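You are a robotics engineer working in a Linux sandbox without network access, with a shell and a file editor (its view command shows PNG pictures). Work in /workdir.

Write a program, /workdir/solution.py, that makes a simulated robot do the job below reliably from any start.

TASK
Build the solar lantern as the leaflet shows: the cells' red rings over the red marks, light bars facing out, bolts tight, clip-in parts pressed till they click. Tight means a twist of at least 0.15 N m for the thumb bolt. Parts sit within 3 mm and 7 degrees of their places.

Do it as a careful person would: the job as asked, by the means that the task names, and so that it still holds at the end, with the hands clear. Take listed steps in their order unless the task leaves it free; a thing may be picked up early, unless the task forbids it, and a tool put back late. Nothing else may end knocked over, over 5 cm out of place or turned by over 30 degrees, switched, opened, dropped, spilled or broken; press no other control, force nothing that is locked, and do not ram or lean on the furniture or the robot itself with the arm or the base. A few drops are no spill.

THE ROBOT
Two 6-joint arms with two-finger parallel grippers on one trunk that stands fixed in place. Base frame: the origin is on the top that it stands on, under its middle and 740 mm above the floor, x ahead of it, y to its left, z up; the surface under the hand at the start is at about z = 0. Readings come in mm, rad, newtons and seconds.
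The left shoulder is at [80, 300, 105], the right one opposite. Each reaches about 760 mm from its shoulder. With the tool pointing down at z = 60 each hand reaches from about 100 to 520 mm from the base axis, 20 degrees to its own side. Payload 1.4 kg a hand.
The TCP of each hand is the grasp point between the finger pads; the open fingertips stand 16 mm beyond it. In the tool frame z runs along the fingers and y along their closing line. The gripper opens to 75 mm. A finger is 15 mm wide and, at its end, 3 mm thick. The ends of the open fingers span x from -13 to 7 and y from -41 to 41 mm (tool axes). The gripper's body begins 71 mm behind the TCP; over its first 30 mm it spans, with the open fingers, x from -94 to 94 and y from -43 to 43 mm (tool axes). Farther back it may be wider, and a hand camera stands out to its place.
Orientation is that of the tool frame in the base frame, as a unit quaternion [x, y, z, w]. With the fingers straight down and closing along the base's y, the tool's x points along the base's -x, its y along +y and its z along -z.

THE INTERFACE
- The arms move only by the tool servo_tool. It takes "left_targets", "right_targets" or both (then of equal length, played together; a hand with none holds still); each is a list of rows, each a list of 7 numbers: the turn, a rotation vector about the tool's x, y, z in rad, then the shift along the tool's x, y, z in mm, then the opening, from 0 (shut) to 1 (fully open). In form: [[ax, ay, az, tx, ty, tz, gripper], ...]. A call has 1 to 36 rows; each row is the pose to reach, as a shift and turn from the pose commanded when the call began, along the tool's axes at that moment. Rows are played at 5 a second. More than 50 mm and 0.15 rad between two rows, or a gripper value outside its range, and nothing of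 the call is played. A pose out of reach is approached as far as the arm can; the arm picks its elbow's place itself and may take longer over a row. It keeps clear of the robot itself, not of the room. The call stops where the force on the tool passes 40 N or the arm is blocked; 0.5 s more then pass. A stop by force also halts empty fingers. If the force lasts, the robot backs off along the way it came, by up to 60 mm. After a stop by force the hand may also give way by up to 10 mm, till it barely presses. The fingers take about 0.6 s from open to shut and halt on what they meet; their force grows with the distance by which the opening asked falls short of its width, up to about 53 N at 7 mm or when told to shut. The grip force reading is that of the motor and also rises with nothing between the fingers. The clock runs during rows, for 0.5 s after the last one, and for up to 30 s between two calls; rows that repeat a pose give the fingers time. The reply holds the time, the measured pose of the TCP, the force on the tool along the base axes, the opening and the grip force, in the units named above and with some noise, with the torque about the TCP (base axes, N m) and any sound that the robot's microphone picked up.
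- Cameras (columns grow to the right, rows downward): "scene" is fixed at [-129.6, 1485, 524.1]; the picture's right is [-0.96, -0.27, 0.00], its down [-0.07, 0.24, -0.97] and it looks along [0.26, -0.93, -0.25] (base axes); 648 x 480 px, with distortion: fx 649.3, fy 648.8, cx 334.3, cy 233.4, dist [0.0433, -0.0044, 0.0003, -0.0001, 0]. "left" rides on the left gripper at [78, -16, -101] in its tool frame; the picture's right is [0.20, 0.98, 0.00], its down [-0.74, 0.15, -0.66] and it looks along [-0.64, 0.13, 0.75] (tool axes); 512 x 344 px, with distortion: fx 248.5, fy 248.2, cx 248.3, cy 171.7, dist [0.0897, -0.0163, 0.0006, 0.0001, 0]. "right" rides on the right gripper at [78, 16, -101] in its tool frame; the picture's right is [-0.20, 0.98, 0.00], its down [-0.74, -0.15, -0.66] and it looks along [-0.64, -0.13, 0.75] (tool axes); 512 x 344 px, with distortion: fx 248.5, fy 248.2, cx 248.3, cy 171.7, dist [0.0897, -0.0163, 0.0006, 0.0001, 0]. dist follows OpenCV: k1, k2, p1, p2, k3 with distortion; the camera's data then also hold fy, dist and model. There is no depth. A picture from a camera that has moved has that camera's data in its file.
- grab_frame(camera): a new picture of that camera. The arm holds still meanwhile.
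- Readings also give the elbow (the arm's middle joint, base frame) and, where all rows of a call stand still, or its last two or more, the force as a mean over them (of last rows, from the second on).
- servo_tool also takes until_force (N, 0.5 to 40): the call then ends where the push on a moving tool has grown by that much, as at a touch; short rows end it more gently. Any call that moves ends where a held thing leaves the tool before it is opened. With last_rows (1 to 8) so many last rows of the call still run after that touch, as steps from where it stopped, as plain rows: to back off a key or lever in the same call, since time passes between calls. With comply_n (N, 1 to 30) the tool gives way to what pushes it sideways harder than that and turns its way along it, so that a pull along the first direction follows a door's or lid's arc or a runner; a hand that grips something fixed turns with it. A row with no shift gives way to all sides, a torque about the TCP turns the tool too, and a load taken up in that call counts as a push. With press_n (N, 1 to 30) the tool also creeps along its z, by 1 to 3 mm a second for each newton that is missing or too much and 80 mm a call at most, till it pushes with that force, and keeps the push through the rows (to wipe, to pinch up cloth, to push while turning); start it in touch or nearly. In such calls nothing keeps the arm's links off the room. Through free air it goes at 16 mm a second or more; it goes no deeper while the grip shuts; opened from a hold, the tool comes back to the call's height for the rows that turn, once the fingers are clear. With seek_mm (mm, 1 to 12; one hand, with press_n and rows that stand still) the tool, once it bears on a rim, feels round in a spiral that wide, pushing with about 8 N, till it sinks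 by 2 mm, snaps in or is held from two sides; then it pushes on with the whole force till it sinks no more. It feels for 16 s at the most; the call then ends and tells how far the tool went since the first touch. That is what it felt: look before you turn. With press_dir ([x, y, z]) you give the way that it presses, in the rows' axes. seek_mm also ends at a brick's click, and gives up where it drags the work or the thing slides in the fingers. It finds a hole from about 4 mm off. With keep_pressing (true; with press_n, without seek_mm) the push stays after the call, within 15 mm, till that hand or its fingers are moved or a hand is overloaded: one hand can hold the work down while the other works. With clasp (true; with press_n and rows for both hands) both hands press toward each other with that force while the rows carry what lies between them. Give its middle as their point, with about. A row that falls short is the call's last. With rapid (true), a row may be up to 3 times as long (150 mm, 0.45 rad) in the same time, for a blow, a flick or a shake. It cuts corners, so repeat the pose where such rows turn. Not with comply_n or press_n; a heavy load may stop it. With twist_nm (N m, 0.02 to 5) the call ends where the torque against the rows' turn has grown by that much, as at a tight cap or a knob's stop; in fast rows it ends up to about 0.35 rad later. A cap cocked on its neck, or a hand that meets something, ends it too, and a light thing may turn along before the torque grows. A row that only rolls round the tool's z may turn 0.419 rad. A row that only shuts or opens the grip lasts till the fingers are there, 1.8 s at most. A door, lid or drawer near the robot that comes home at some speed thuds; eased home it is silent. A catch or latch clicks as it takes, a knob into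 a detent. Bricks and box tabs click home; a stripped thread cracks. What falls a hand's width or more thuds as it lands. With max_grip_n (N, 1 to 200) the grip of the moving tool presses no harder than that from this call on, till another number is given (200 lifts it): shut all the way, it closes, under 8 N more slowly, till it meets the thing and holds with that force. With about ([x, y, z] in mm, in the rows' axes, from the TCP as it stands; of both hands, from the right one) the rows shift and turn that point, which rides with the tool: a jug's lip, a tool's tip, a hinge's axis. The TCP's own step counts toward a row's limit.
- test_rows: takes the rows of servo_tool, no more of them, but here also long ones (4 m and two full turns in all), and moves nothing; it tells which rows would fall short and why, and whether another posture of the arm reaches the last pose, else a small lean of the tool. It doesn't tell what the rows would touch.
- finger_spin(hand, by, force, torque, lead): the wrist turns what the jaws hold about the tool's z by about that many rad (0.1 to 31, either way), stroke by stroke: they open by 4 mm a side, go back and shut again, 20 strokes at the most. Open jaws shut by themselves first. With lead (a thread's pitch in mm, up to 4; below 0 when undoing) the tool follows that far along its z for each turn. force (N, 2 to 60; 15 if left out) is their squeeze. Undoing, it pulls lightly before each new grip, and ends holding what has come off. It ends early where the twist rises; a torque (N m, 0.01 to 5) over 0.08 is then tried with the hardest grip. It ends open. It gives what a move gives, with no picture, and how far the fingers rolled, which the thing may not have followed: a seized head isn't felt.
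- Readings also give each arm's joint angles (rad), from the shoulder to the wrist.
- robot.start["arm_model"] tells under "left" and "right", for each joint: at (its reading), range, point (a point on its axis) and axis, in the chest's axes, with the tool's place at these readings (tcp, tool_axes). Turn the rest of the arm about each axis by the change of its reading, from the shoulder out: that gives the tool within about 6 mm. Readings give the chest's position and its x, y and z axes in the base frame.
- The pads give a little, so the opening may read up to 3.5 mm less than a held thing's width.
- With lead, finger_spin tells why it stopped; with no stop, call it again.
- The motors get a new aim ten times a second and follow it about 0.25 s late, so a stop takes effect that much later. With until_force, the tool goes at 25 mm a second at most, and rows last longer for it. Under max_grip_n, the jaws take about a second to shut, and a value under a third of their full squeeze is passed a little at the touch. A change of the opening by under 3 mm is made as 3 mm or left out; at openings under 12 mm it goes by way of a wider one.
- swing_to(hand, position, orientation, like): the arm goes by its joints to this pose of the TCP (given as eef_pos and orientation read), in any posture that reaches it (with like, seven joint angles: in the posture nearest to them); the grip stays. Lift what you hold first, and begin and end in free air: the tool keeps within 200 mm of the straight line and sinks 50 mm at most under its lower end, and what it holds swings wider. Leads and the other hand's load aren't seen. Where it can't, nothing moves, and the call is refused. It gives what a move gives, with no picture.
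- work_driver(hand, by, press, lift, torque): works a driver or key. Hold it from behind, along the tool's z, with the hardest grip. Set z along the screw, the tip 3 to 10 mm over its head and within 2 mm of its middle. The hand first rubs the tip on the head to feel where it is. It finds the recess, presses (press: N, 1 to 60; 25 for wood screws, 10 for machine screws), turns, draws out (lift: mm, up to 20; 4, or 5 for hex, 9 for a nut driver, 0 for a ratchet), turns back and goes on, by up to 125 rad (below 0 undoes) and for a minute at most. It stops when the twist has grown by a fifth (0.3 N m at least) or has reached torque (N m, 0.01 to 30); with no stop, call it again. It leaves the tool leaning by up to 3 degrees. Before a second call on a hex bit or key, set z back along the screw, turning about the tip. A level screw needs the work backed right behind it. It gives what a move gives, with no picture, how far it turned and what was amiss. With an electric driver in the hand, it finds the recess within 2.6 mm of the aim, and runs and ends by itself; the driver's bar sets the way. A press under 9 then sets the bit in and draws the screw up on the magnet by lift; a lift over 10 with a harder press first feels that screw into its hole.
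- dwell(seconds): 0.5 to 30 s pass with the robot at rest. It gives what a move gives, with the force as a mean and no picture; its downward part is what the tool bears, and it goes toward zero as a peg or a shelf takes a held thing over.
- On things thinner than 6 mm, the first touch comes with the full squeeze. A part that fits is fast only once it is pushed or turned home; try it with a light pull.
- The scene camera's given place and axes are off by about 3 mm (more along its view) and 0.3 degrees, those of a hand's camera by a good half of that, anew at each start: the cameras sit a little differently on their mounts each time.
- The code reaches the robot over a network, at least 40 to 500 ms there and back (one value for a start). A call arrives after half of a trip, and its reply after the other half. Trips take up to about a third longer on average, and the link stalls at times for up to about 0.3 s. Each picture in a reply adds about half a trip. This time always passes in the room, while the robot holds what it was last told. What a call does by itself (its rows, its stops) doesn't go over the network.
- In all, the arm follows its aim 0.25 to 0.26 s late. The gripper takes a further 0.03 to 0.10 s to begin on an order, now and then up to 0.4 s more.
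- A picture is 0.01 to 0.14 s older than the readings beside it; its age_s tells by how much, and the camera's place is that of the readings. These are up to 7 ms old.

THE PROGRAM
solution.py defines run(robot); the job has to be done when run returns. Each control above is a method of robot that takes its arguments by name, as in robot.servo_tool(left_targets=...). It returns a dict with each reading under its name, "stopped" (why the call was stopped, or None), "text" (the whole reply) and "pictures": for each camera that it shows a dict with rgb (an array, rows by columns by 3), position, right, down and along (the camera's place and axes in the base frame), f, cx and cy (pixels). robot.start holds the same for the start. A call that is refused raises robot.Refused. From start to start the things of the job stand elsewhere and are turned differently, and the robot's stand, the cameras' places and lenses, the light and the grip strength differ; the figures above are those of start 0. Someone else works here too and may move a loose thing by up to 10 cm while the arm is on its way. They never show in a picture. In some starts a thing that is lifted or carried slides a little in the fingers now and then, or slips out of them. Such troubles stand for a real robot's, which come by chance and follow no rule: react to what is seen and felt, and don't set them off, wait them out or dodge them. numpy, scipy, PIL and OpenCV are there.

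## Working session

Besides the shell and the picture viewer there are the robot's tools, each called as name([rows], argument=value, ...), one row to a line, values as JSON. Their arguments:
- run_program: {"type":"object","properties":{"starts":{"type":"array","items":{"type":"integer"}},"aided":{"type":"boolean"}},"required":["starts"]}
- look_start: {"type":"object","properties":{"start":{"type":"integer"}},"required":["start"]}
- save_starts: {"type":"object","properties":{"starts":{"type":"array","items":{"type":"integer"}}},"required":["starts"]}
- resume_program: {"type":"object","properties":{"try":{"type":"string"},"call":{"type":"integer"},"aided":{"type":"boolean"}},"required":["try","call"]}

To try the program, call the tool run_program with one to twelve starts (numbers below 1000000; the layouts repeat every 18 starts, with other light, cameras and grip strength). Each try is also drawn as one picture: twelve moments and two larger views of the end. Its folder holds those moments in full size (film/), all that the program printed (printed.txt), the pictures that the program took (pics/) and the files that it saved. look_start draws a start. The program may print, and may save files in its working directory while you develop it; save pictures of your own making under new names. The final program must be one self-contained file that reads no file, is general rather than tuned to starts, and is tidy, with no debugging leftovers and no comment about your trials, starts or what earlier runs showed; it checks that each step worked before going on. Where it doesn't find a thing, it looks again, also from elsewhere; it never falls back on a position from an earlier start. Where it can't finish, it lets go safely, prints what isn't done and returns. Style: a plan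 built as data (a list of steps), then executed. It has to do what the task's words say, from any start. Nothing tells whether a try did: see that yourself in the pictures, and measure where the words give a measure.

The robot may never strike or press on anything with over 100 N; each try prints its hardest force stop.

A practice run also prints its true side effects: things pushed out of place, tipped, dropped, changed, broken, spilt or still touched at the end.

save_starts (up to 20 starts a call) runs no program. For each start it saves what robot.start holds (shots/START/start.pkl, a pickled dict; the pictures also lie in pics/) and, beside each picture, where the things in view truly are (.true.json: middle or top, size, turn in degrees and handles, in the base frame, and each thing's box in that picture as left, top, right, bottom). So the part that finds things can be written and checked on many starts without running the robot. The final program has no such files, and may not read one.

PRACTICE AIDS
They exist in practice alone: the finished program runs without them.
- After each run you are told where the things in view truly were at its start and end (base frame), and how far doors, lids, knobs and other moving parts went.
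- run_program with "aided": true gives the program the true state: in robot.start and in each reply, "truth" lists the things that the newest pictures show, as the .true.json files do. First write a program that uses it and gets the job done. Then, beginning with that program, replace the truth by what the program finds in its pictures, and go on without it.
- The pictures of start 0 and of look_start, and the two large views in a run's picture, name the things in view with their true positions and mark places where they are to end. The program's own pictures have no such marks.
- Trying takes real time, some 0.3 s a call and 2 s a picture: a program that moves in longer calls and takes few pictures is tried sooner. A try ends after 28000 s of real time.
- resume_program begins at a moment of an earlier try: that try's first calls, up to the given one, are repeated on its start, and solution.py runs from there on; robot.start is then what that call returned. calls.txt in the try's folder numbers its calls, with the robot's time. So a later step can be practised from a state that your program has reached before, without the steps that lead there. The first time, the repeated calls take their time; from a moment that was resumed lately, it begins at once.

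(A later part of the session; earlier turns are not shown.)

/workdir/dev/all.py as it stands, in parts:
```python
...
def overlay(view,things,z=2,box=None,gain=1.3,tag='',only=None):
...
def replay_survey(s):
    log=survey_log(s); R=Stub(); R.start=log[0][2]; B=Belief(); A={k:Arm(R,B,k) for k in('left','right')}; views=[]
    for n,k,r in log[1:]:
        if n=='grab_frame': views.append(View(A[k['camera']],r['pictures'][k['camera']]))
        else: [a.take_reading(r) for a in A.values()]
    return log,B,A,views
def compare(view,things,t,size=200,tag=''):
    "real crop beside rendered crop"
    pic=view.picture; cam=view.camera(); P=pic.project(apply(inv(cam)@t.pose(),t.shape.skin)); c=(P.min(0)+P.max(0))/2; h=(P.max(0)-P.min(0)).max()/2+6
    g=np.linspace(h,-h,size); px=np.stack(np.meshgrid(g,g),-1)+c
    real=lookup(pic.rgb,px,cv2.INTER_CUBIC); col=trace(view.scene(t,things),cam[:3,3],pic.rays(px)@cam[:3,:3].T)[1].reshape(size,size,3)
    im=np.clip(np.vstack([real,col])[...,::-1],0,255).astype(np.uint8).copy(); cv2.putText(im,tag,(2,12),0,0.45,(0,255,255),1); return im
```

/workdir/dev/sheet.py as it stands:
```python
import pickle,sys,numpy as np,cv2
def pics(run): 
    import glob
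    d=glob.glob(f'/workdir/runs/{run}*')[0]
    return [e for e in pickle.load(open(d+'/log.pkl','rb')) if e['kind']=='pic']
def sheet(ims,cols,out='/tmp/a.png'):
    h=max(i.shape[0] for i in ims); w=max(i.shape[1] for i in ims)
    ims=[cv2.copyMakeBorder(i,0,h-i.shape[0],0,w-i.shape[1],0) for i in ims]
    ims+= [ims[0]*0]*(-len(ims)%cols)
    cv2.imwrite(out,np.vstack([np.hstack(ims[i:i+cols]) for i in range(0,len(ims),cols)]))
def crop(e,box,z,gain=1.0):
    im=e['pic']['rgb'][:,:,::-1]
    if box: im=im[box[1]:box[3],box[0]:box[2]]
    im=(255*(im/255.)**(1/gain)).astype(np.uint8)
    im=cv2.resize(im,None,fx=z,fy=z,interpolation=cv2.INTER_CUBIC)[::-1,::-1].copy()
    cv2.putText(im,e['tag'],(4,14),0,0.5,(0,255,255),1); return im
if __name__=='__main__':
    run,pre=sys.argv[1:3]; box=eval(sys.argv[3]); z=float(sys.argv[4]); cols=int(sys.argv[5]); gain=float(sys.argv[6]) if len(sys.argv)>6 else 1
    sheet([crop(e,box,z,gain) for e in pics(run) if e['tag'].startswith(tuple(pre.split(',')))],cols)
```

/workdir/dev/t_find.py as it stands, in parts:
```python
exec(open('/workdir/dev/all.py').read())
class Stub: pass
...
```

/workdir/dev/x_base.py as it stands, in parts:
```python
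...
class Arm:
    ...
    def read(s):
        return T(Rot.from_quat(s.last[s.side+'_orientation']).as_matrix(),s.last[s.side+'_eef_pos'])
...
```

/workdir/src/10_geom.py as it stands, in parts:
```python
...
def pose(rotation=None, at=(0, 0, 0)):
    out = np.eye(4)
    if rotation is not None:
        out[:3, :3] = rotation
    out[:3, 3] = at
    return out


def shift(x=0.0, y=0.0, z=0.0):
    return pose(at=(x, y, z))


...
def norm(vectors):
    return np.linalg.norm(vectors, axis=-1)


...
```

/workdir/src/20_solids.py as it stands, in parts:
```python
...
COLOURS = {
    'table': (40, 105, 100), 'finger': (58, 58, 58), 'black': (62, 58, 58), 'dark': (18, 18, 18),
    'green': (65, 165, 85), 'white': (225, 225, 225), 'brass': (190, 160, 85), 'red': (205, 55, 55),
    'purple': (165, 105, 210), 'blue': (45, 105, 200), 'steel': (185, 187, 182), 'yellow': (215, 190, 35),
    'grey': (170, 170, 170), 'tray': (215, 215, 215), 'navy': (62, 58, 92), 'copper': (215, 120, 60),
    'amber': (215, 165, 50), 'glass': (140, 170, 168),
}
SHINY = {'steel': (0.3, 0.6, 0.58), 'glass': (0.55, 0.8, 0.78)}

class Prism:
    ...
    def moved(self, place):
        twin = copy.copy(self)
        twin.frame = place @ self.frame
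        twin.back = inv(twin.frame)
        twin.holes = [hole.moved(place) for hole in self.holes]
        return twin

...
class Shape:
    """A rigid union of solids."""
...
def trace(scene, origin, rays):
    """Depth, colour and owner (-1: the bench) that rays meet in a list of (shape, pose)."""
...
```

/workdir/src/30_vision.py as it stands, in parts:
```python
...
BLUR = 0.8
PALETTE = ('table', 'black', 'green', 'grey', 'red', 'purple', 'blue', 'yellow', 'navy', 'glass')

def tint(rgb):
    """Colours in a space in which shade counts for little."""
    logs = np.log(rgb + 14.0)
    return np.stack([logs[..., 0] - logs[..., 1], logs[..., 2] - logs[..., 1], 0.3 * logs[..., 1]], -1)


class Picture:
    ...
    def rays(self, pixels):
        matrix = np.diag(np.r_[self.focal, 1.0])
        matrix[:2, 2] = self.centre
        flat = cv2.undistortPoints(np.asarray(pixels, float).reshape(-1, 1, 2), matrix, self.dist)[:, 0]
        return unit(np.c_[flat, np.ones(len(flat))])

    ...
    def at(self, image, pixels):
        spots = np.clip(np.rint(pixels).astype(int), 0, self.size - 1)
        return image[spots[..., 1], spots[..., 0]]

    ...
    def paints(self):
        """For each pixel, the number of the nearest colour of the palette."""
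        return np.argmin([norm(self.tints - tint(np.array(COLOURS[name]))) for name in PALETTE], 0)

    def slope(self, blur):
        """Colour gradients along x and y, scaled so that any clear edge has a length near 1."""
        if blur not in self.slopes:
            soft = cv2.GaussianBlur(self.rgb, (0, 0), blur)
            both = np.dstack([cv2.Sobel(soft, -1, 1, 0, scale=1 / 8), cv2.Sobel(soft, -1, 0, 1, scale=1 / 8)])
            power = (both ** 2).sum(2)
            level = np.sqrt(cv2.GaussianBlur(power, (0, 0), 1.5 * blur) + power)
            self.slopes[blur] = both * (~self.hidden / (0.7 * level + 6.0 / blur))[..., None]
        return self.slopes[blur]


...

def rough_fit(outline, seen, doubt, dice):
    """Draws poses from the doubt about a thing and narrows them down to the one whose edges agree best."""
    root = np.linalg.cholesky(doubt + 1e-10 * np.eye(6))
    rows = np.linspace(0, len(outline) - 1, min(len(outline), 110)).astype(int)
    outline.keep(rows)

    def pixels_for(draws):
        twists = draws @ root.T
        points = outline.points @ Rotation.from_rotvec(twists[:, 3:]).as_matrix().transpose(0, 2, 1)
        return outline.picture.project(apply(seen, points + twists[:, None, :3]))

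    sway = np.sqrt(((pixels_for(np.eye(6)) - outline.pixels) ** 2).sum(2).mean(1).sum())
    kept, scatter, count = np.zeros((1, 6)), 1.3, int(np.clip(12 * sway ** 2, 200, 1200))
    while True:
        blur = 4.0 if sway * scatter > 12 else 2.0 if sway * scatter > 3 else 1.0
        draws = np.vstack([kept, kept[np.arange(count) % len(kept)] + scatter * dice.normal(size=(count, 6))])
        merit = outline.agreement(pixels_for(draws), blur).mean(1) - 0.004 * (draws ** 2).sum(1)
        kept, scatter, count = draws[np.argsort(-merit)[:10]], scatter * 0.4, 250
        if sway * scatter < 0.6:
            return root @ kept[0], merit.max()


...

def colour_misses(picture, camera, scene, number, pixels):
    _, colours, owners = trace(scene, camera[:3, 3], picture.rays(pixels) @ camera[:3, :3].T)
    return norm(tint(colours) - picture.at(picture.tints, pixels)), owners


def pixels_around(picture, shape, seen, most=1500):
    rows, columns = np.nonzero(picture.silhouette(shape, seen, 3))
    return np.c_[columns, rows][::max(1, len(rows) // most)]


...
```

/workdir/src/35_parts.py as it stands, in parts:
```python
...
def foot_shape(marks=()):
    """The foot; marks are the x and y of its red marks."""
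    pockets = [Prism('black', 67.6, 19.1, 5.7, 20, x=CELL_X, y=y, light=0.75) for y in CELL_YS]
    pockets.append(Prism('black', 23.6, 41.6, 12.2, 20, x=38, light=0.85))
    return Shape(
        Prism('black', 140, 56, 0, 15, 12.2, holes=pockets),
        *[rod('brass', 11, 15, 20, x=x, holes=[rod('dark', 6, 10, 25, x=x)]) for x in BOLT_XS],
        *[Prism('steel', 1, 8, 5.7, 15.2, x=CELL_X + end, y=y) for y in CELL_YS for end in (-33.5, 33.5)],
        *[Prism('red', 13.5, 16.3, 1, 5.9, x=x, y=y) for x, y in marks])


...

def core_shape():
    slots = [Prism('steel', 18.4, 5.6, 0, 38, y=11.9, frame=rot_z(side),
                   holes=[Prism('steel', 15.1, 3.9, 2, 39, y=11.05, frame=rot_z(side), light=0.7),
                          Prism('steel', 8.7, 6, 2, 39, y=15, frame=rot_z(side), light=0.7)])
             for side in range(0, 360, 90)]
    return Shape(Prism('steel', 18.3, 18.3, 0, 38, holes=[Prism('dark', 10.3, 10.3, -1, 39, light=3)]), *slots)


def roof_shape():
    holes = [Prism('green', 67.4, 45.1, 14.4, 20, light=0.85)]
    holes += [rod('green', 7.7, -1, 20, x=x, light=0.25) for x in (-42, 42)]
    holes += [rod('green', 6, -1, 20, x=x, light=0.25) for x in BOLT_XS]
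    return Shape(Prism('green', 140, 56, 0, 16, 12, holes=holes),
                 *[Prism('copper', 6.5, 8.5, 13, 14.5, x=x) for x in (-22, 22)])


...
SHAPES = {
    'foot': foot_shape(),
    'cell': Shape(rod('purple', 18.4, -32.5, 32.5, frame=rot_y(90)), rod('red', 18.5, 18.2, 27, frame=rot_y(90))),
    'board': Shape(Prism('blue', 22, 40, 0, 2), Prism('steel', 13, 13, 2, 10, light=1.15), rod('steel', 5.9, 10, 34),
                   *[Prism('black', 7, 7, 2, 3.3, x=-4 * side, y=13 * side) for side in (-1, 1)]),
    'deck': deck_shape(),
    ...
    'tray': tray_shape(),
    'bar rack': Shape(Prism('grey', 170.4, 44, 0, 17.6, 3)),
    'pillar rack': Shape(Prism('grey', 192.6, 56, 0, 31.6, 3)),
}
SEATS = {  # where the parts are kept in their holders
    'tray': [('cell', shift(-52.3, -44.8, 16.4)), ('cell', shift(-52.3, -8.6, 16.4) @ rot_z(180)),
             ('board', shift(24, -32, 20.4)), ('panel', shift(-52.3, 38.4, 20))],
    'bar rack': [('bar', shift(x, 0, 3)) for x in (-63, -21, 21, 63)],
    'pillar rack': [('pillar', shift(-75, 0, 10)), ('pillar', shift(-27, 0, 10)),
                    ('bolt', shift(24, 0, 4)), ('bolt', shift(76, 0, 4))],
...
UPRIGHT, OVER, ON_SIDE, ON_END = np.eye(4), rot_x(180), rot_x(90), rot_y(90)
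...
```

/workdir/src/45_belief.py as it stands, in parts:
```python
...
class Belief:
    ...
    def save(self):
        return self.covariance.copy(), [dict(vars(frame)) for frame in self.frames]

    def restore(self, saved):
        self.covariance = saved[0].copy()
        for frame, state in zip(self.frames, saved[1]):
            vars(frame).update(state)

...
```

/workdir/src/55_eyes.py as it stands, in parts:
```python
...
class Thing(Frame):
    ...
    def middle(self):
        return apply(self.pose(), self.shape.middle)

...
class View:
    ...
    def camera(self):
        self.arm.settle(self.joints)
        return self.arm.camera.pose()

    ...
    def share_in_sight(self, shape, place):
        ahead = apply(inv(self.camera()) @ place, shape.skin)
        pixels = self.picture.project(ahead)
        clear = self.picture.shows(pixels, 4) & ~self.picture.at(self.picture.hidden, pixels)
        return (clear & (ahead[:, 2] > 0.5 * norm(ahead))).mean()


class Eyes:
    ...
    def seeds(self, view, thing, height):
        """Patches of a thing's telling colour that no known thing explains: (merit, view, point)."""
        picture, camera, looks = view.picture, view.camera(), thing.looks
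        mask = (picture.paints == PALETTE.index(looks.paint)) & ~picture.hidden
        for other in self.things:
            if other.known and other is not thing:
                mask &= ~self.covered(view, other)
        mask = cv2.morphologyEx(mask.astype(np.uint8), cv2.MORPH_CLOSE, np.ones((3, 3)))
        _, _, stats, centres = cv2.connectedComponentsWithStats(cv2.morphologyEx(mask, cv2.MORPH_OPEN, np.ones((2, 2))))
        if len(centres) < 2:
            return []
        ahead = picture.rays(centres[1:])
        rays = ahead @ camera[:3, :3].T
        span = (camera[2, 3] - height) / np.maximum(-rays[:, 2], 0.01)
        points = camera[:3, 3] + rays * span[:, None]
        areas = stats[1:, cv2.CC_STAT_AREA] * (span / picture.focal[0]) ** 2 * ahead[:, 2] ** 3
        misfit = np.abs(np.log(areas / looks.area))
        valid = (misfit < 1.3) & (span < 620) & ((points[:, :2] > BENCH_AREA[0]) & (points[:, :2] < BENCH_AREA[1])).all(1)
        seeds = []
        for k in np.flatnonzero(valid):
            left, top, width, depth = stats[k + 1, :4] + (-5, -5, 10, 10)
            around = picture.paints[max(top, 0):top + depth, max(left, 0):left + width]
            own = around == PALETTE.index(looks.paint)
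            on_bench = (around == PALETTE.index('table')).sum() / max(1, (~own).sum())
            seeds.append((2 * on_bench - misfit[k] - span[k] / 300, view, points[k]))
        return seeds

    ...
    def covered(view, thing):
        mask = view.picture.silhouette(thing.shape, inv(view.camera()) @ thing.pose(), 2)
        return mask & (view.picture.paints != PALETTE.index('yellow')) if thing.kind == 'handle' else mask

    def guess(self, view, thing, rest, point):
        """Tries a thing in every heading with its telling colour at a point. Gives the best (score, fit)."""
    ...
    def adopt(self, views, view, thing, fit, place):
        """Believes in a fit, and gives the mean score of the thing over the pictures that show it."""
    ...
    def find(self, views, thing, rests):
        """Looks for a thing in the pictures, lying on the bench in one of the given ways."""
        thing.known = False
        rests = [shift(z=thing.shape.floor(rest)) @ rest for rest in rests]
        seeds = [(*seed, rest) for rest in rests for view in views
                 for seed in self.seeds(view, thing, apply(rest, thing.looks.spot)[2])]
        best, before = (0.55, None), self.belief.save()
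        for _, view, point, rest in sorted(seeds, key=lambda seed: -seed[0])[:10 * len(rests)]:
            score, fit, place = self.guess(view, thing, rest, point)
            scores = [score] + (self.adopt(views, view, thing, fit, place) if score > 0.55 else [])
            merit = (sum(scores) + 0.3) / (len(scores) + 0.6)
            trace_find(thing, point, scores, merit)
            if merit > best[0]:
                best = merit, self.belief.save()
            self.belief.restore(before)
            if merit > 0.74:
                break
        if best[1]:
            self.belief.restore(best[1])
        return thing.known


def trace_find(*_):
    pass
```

View /tmp/a.png

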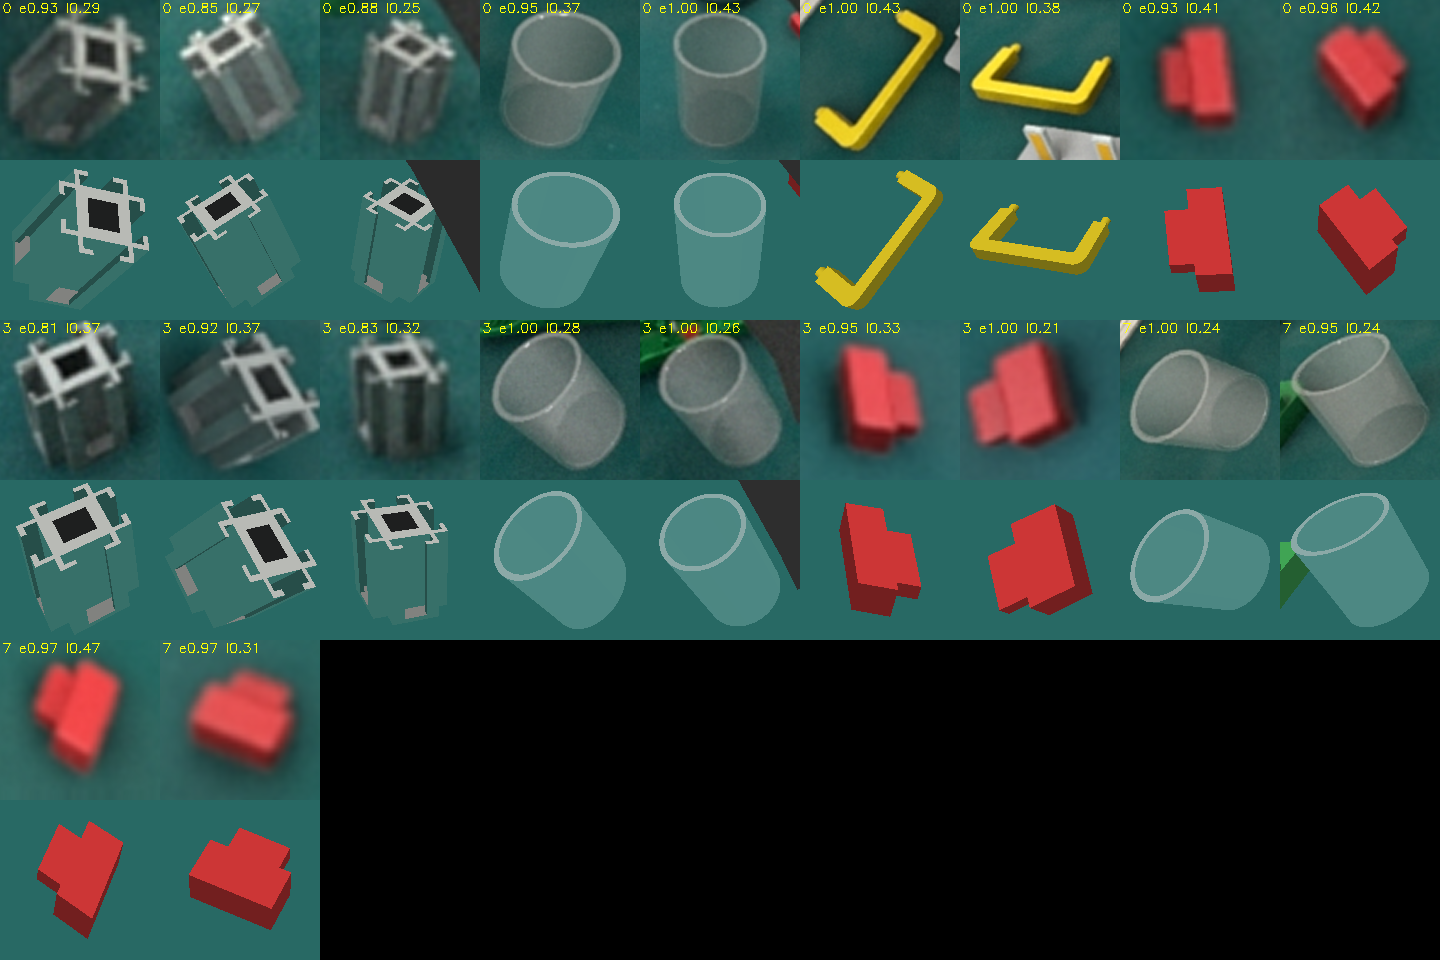

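```bash
cd /workdir && python3 - <<'E'
import re
def sub(f,a,b,c=1):
    s=open(f).read(); assert a in s,(f,a); open(f,'w').write(s.replace(a,b) if c==0 else s.replace(a,b,c))
sub('src/20_solids.py',"'amber': (215, 165, 50), 'glass': (140, 170, 168),","'amber': (215, 165, 50), 'glass': (160, 168, 163), 'alloy': (195, 195, 188),")
sub('src/20_solids.py',"SHINY = {'steel': (0.3, 0.6, 0.58), 'glass': (0.55, 0.8, 0.78)}","SHINY = {'steel': (0.36, 0.6, 0.58), 'glass': (0.57, 0.69, 0.69), 'alloy': (0.37, 0.46, 0.46)}")
sub('src/20_solids.py',"'table': (40, 105, 100)","'table': (40, 98, 93)")
sub('src/20_solids.py',"'red': (205, 55, 55)","'red': (215, 65, 68)")
s=open('src/35_parts.py').read(); a=s.index('def core_shape'); b=s.index('def roof_shape')
open('src/35_parts.py','w').write(s[:a]+s[a:b].replace("'steel'","'alloy'").replace('light=0.7','light=0.8')+s[b:])
s=open('src/30_vision.py').read(); a=s.index('def colour_misses'); b=s.index('def pixels_around')
open('src/30_vision.py','w').write(s[:a]+'''def colour_misses(picture, camera, scene, pixels):
    """How far the pixels' colours are from those of the scene, blurred alike, and who owns each pixel."""
    spots = pixels[:, None] + np.array([(0, 0), (1.5, 0), (-0.75, 1.3), (-0.75, -1.3)])
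    _, colours, owners = trace(scene, camera[:3, 3], picture.rays(spots) @ camera[:3, :3].T)
    return norm(tint(colours.reshape(-1, 4, 3).mean(1)) - picture.at(picture.tints, pixels)), owners[::4]


'''+s[b:].replace('most=1500','most=500').replace('colour_misses(picture, camera, scene, number, pixels)','colour_misses(picture, camera, scene, pixels)'))
sub('src/30_vision.py',"\n\n\n\n\ndef rough_fit","\n\n\ndef rough_fit")
sub('src/30_vision.py',"        return np.argmin([norm(self.tints - tint(np.array(COLOURS[name]))) for name in PALETTE], 0)","        return np.argmin([norm(self.tints - tint(np.array(colour))) for colour in PALETTE.values()], 0)")
sub('src/30_vision.py',"PALETTE = ('table', 'black', 'green', 'grey', 'red', 'purple', 'blue', 'yellow', 'navy', 'glass')","PALETTE = {name: COLOURS[name] for name in ('table', 'black', 'green', 'grey', 'red', 'purple', 'blue', 'yellow', 'navy')}\nPALETTE['glass'] = (88, 112, 108)")
sub('src/30_vision.py',"    def slope(self, blur):","    def painted(self, name):\n        return self.paints == list(PALETTE).index(name)\n\n    def slope(self, blur):")
s=open('src/55_eyes.py').read()
s=s.replace("(picture.paints == PALETTE.index(looks.paint))","picture.painted(looks.paint)").replace("(view.picture.paints != PALETTE.index('yellow'))","~view.picture.painted('yellow')")
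s=s.replace('''            around = picture.paints[max(top, 0):top + depth, max(left, 0):left + width]
            own = around == PALETTE.index(looks.paint)
            on_bench = (around == PALETTE.index('table')).sum() / max(1, (~own).sum())
''','''            around = np.s_[max(top, 0):top + depth, max(left, 0):left + width]
            on_bench = bench[around].sum() / max(1, (~own[around]).sum())
''').replace("        seeds = []\n        for k in","        seeds, own, bench = [], picture.painted(looks.paint), picture.painted('table')\n        for k in")
a=s.index("        best, before = (0.55"); b=s.index("def trace_find")
s=s[:a]+'''        best, before, tried = (0.58, None), self.belief.save(), []
        for _, view, point, rest in sorted(seeds, key=lambda seed: -seed[0]):
            if sum(norm(point - other) < 25 for other, way in tried if way is rest) >= 2:
                continue
            tried.append((point, rest))
            score, fit, place = self.guess(view, thing, rest, point)
            scores = [score] + (self.adopt(views, view, thing, fit, place) if score > 0.58 else [])
            merit = (sum(scores) + 0.3) / (len(scores) + 0.6)
            trace_find(thing, point, scores, merit)
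            if merit > best[0]:
                best = merit, self.belief.save()
            self.belief.restore(before)
            if merit > 0.7 or len(tried) >= 14 * len(rests):
                break
        if best[1]:
            self.belief.restore(best[1])
        return thing.known


'''+s[b:]
open('src/55_eyes.py','w').write(s)
E
(python3 dev/t_find.py 0 1 2 3 4 5 6 7 8 > /tmp/f1.txt 2>&1 &  python3 dev/t_find.py 9 10 11 12 13 14 15 16 17 > /tmp/f2.txt 2>&1; wait); cat /tmp/f1.txt /tmp/f2.txt
```

```text
0 21s deck 10/179 (0.73,7) foot 8/-1 (0.77,2) roof 11/-1 (0.75,3) tray ? (0.76,1) pilla ? (0.72,7) bar r ? (0.76,1) handl ? (0.68,8) disc 5 (0.86,1) globe 5 (0.81,1) core 11/-0 (0.81,1) stopp 6 (0.78,1) knob 6 (0.77,1)
1 20s deck 6/0 (0.72,5) foot 7/-0 (0.76,1) roof 6/0 (0.66,11) tray ? (0.75,2) pilla ? (0.71,5) bar r ? (0.76,1) handl ? (0.61,6) disc 8 (0.80,1) globe 5 (0.88,1) core 7/0 (0.79,1) stopp 7 (0.75,1) knob 8 (0.72,1)
2 28s deck 5/-1 (0.69,14) foot 8/-0 (0.77,1) roof 8/-1 (0.69,9) tray ? (0.71,1) pilla ? (0.66,9) bar r ? (0.77,1) handl MISSING (0.56,4) disc 12 (0.83,1) globe 11 (0.86,1) core 12/-0 (0.79,1) stopp 7 (0.77,1) knob 7 (0.81,1)
3 24s deck 8/0 (0.68,13) foot 6/0 (0.78,1) roof 8/-0 (0.71,1) tray ? (0.73,1) pilla ? (0.70,10) bar r ? (0.74,3) handl MISSING (0.40,3) disc 7 (0.84,1) globe 6 (0.80,2) core 5/0 (0.81,1) stopp ? (0.70,5) knob 7 (0.79,1)
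4 21s deck 5/0 (0.71,1) foot 3/1 (0.76,1) roof 4/-0 (0.72,2) tray ? (0.79,1) pilla ? (0.67,14) bar r ? (0.78,1) handl ? (0.60,6) disc 4 (0.82,2) globe 4 (0.79,6) core 3/-0 (0.72,1) stopp 4 (0.79,1) knob 1 (0.82,1)
5 21s deck 7/-0 (0.72,1) foot 7/-0 (0.74,1) roof 7/-1 (0.74,4) tray ? (0.78,1) pilla ? (0.62,14) bar r ? (0.77,1) handl MISSING (0.47,6) disc 8 (0.85,1) globe 10 (0.78,2) core 6/-1 (0.78,5) stopp ? (0.76,1) knob 5 (0.80,1)
6 28s deck 4/0 (0.67,14) foot 5/-0 (0.73,1) roof 3/-0 (0.70,1) tray ? (0.80,1) pilla ? (0.63,14) bar r ? (0.73,1) handl MISSING (0.58,5) disc 5 (0.74,1) globe 4 (0.85,1) core 4/0 (0.79,2) stopp ? (0.75,1) knob 5 (0.74,1)
7 33s deck 3/1 (0.69,14) foot 3/1 (0.75,2) roof 3/-0 (0.75,3) tray ? (0.73,1) pilla ? (0.70,14) bar r ? (0.77,1) handl MISSING (0.52,7) disc 3 (0.81,2) globe 5 (0.82,1) core 7/1 (0.73,4) stopp 3 (0.73,1) knob 4 (0.78,1)
8 25s deck 10/1 (0.74,3) foot 6/0 (0.76,2) roof 11/0 (0.77,3) tray ? (0.77,1) pilla ? (0.66,14) bar r ? (0.77,1) handl ? (0.61,7) disc 7 (0.86,1) globe 7 (0.82,3) core 6/0 (0.82,2) stopp 11 (0.77,1) knob 9 (0.85,1)
9 29s deck 6/-0 (0.74,6) foot 3/-1 (0.73,1) roof 6/-1 (0.75,3) tray ? (0.78,1) pilla ? (0.61,14) bar r ? (0.73,3) handl MISSING (0.47,13) disc 3 (0.86,2) globe 3 (0.71,2) core 4/-1 (0.67,14) stopp ? (0.75,1) knob 6 (0.79,2)
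10 27s deck 7/179 (0.71,5) foot 7/0 (0.76,1) roof 7/-0 (0.67,10) tray ? (0.73,1) pilla ? (0.58,14) bar r ? (0.75,1) handl MISSING (0.48,6) disc 8 (0.83,1) globe 5 (0.58,14) core 7/-1 (0.77,1) stopp 8 (0.65,6) knob 9 (0.76,1)
11 36s deck 26/2 (0.68,14) foot 19/1 (0.73,1) roof 27/1 (0.69,11) tray ? (0.69,4) pilla ? (0.68,14) bar r ? (0.74,1) handl ? (0.63,5) disc 12 (0.86,1) globe 16 (0.83,1) core 23/1 (0.76,1) stopp 22 (0.74,1) knob 20 (0.81,1)
12 23s deck 11/-180 (0.73,13) foot 11/-0 (0.74,2) roof 13/-0 (0.77,4) tray ? (0.73,1) pilla ? (0.71,6) bar r ? (0.74,1) handl ? (0.65,7) disc 12 (0.85,1) globe 12 (0.82,2) core 11/-0 (0.77,1) stopp ? (0.79,1) knob 12 (0.80,2)
13 24s deck 5/1 (0.70,3) foot 5/2 (0.73,1) roof 7/1 (0.70,6) tray ? (0.75,1) pilla ? (0.61,14) bar r ? (0.76,1) handl MISSING (0.48,12) disc 3 (0.76,1) globe 4 (0.86,1) core 4/1 (0.76,2) stopp 5 (0.76,1) knob 7 (0.69,14)
14 23s deck 1/-0 (0.72,1) foot 3/-0 (0.77,1) roof 2/-0 (0.69,8) tray ? (0.78,1) pilla ? (0.69,14) bar r ? (0.75,1) handl ? (0.58,7) disc 4 (0.85,1) globe 2 (0.86,1) core 4/-0 (0.71,2) stopp 3 (0.74,1) knob 5 (0.75,1)
15 31s deck 3/-0 (0.73,5) foot 3/0 (0.72,2) roof 3/-0 (0.71,6) tray ? (0.67,4) pilla ? (0.69,14) bar r ? (0.76,1) handl MISSING (0.56,7) disc 2 (0.80,2) globe 1 (0.84,1) core 3/-1 (0.74,6) stopp 4 (0.72,1) knob 4 (0.73,1)
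16 29s deck 8/179 (0.68,14) foot 11/-1 (0.73,1) roof 8/-0 (0.70,7) tray ? (0.70,1) pilla ? (0.66,11) bar r ? (0.75,1) handl ? (0.67,6) disc 15 (0.71,1) globe 10 (0.83,1) core 12/-0 (0.78,1) stopp ? (0.76,1) knob 13 (0.80,1)
17 25s deck 14/-1 (0.72,3) foot 9/-1 (0.72,1) roof 13/-2 (0.70,10) tray ? (0.76,1) pilla ? (0.68,14) bar r ? (0.70,2) handl ? (0.61,7) disc 11 (0.82,1) globe 12 (0.84,2) core 13/-1 (0.75,2) stopp 10 (0.72,1) knob 12 (0.78,1)
```

```bash
cd /workdir && cat > /tmp/t1.py <<'E'
exec(open('/workdir/dev/all.py').read())
ims=[]
for s in (3,5,9,10,13,7):
    log,B,A,views=replay_survey(s); things=[Thing(B,k) for k in ('foot','disc','bar rack','pillar rack')]; E=Eyes(B,things)
    for t in things:
        if t.kind in SEATS: t.shape=Shape(*t.shape.solids,*[x.moved(p) for k,p in SEATS[t.kind] for x in SHAPES[k].solids])
        E.find(views,t,t.looks.rests[:1])
    t=things[-1]
    vs=sorted([v for v in views if v.share_in_sight(t.shape,t.pose())>0.7],key=lambda v:norm(v.camera()[:3,3]-t.middle()))[:2]
    for v in vs: ims.append(overlay(v,things,1.1,tag=str(s)))
sheet(ims,3)
E
time python3 /tmp/t1.py
```

```text
real	1m15.807s
user	1m15.487s
sys	0m0.192s
```

View /tmp/a.png

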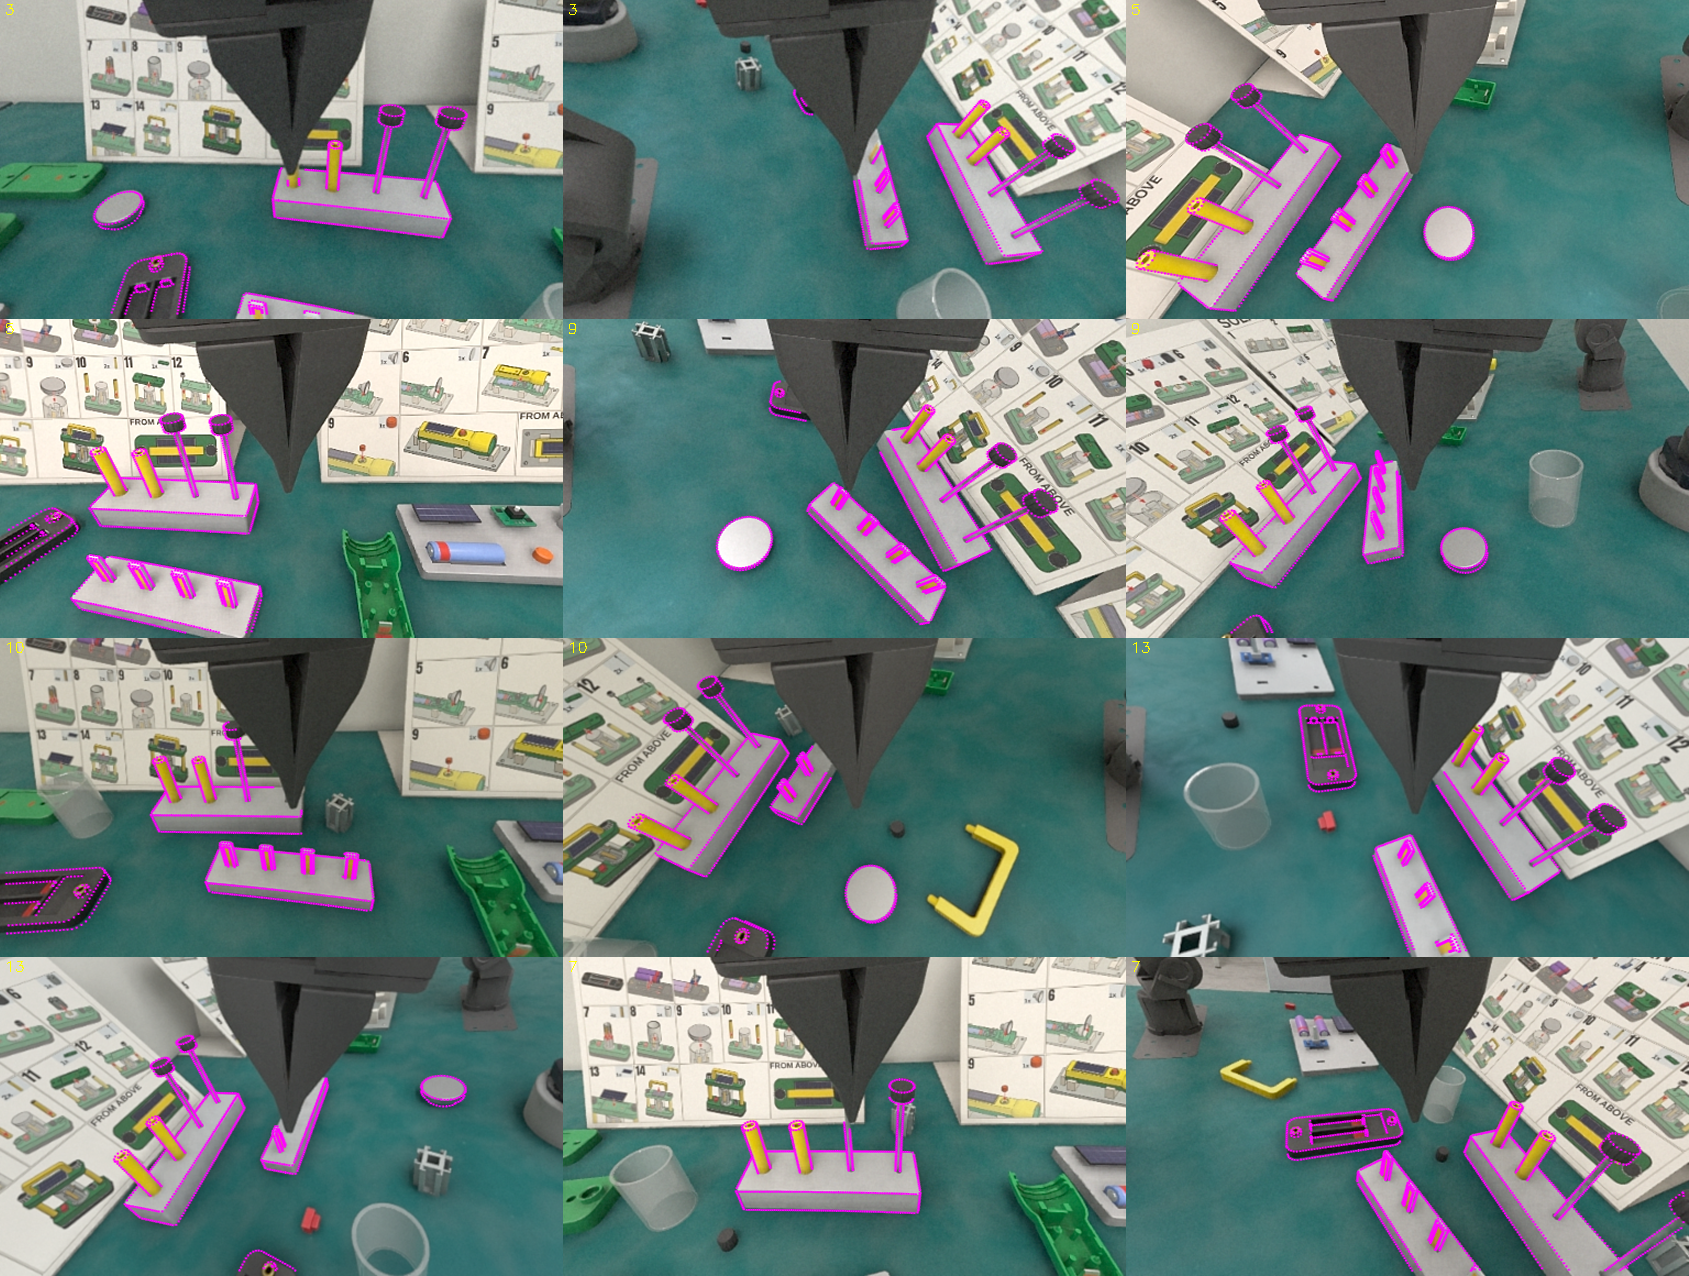

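```bash
cd /workdir && cat > /tmp/t1.py <<'E'
exec(open('/workdir/dev/all.py').read())
ims=[]
for s in (3,5,10,7,0):
    log,B,A,views=replay_survey(s); things=[Thing(B,k) for k in ('foot','disc','handle')]; E=Eyes(B,things)
    for t in things[:2]: E.find(views,t,t.looks.rests[:1])
    t=things[-1]; rest=shift(z=6.1)@ON_SIDE
    seeds=sorted([x for v in views for x in E.seeds(v,t,6)],key=lambda x:-x[0])[:2]
    for m,v,p in seeds:
        sc,fit,place=E.guess(v,t,rest,p); print(s,round(m,2),p,round(sc,2),fit and round(fit.edges,2))
        if fit: t.local=fit.place; t.known=True; ims.append(compare(v,things,t,200,f'{s}')); t.known=False
sheet(ims,8)
E
time python3 /tmp/t1.py
```

```text
3 -0.59 [337.65  90.44   6.  ] 0.37 0.56
3 -0.98 [355.35  83.58   6.  ] 0.35 0.56
5 0.1 [141.12 213.19   6.  ] 0.0 None
5 0.04 [126.7  173.95   6.  ] 0.0 None
10 0.57 [ 178.98 -134.41    6.  ] 0.47 1.0
10 0.45 [ 176.81 -136.3     6.  ] 0.48 0.98
7 0.56 [158.51 125.91   6.  ] 0.54 0.96
7 0.3 [179.16 104.88   6.  ] 0.51 0.97
0 0.42 [440.36 -54.75   6.  ] 0.77 1.0
0 0.29 [438.79 -60.23   6.  ] 0.73 1.0
real	0m15.231s
user	0m14.822s
sys	0m0.248s
```

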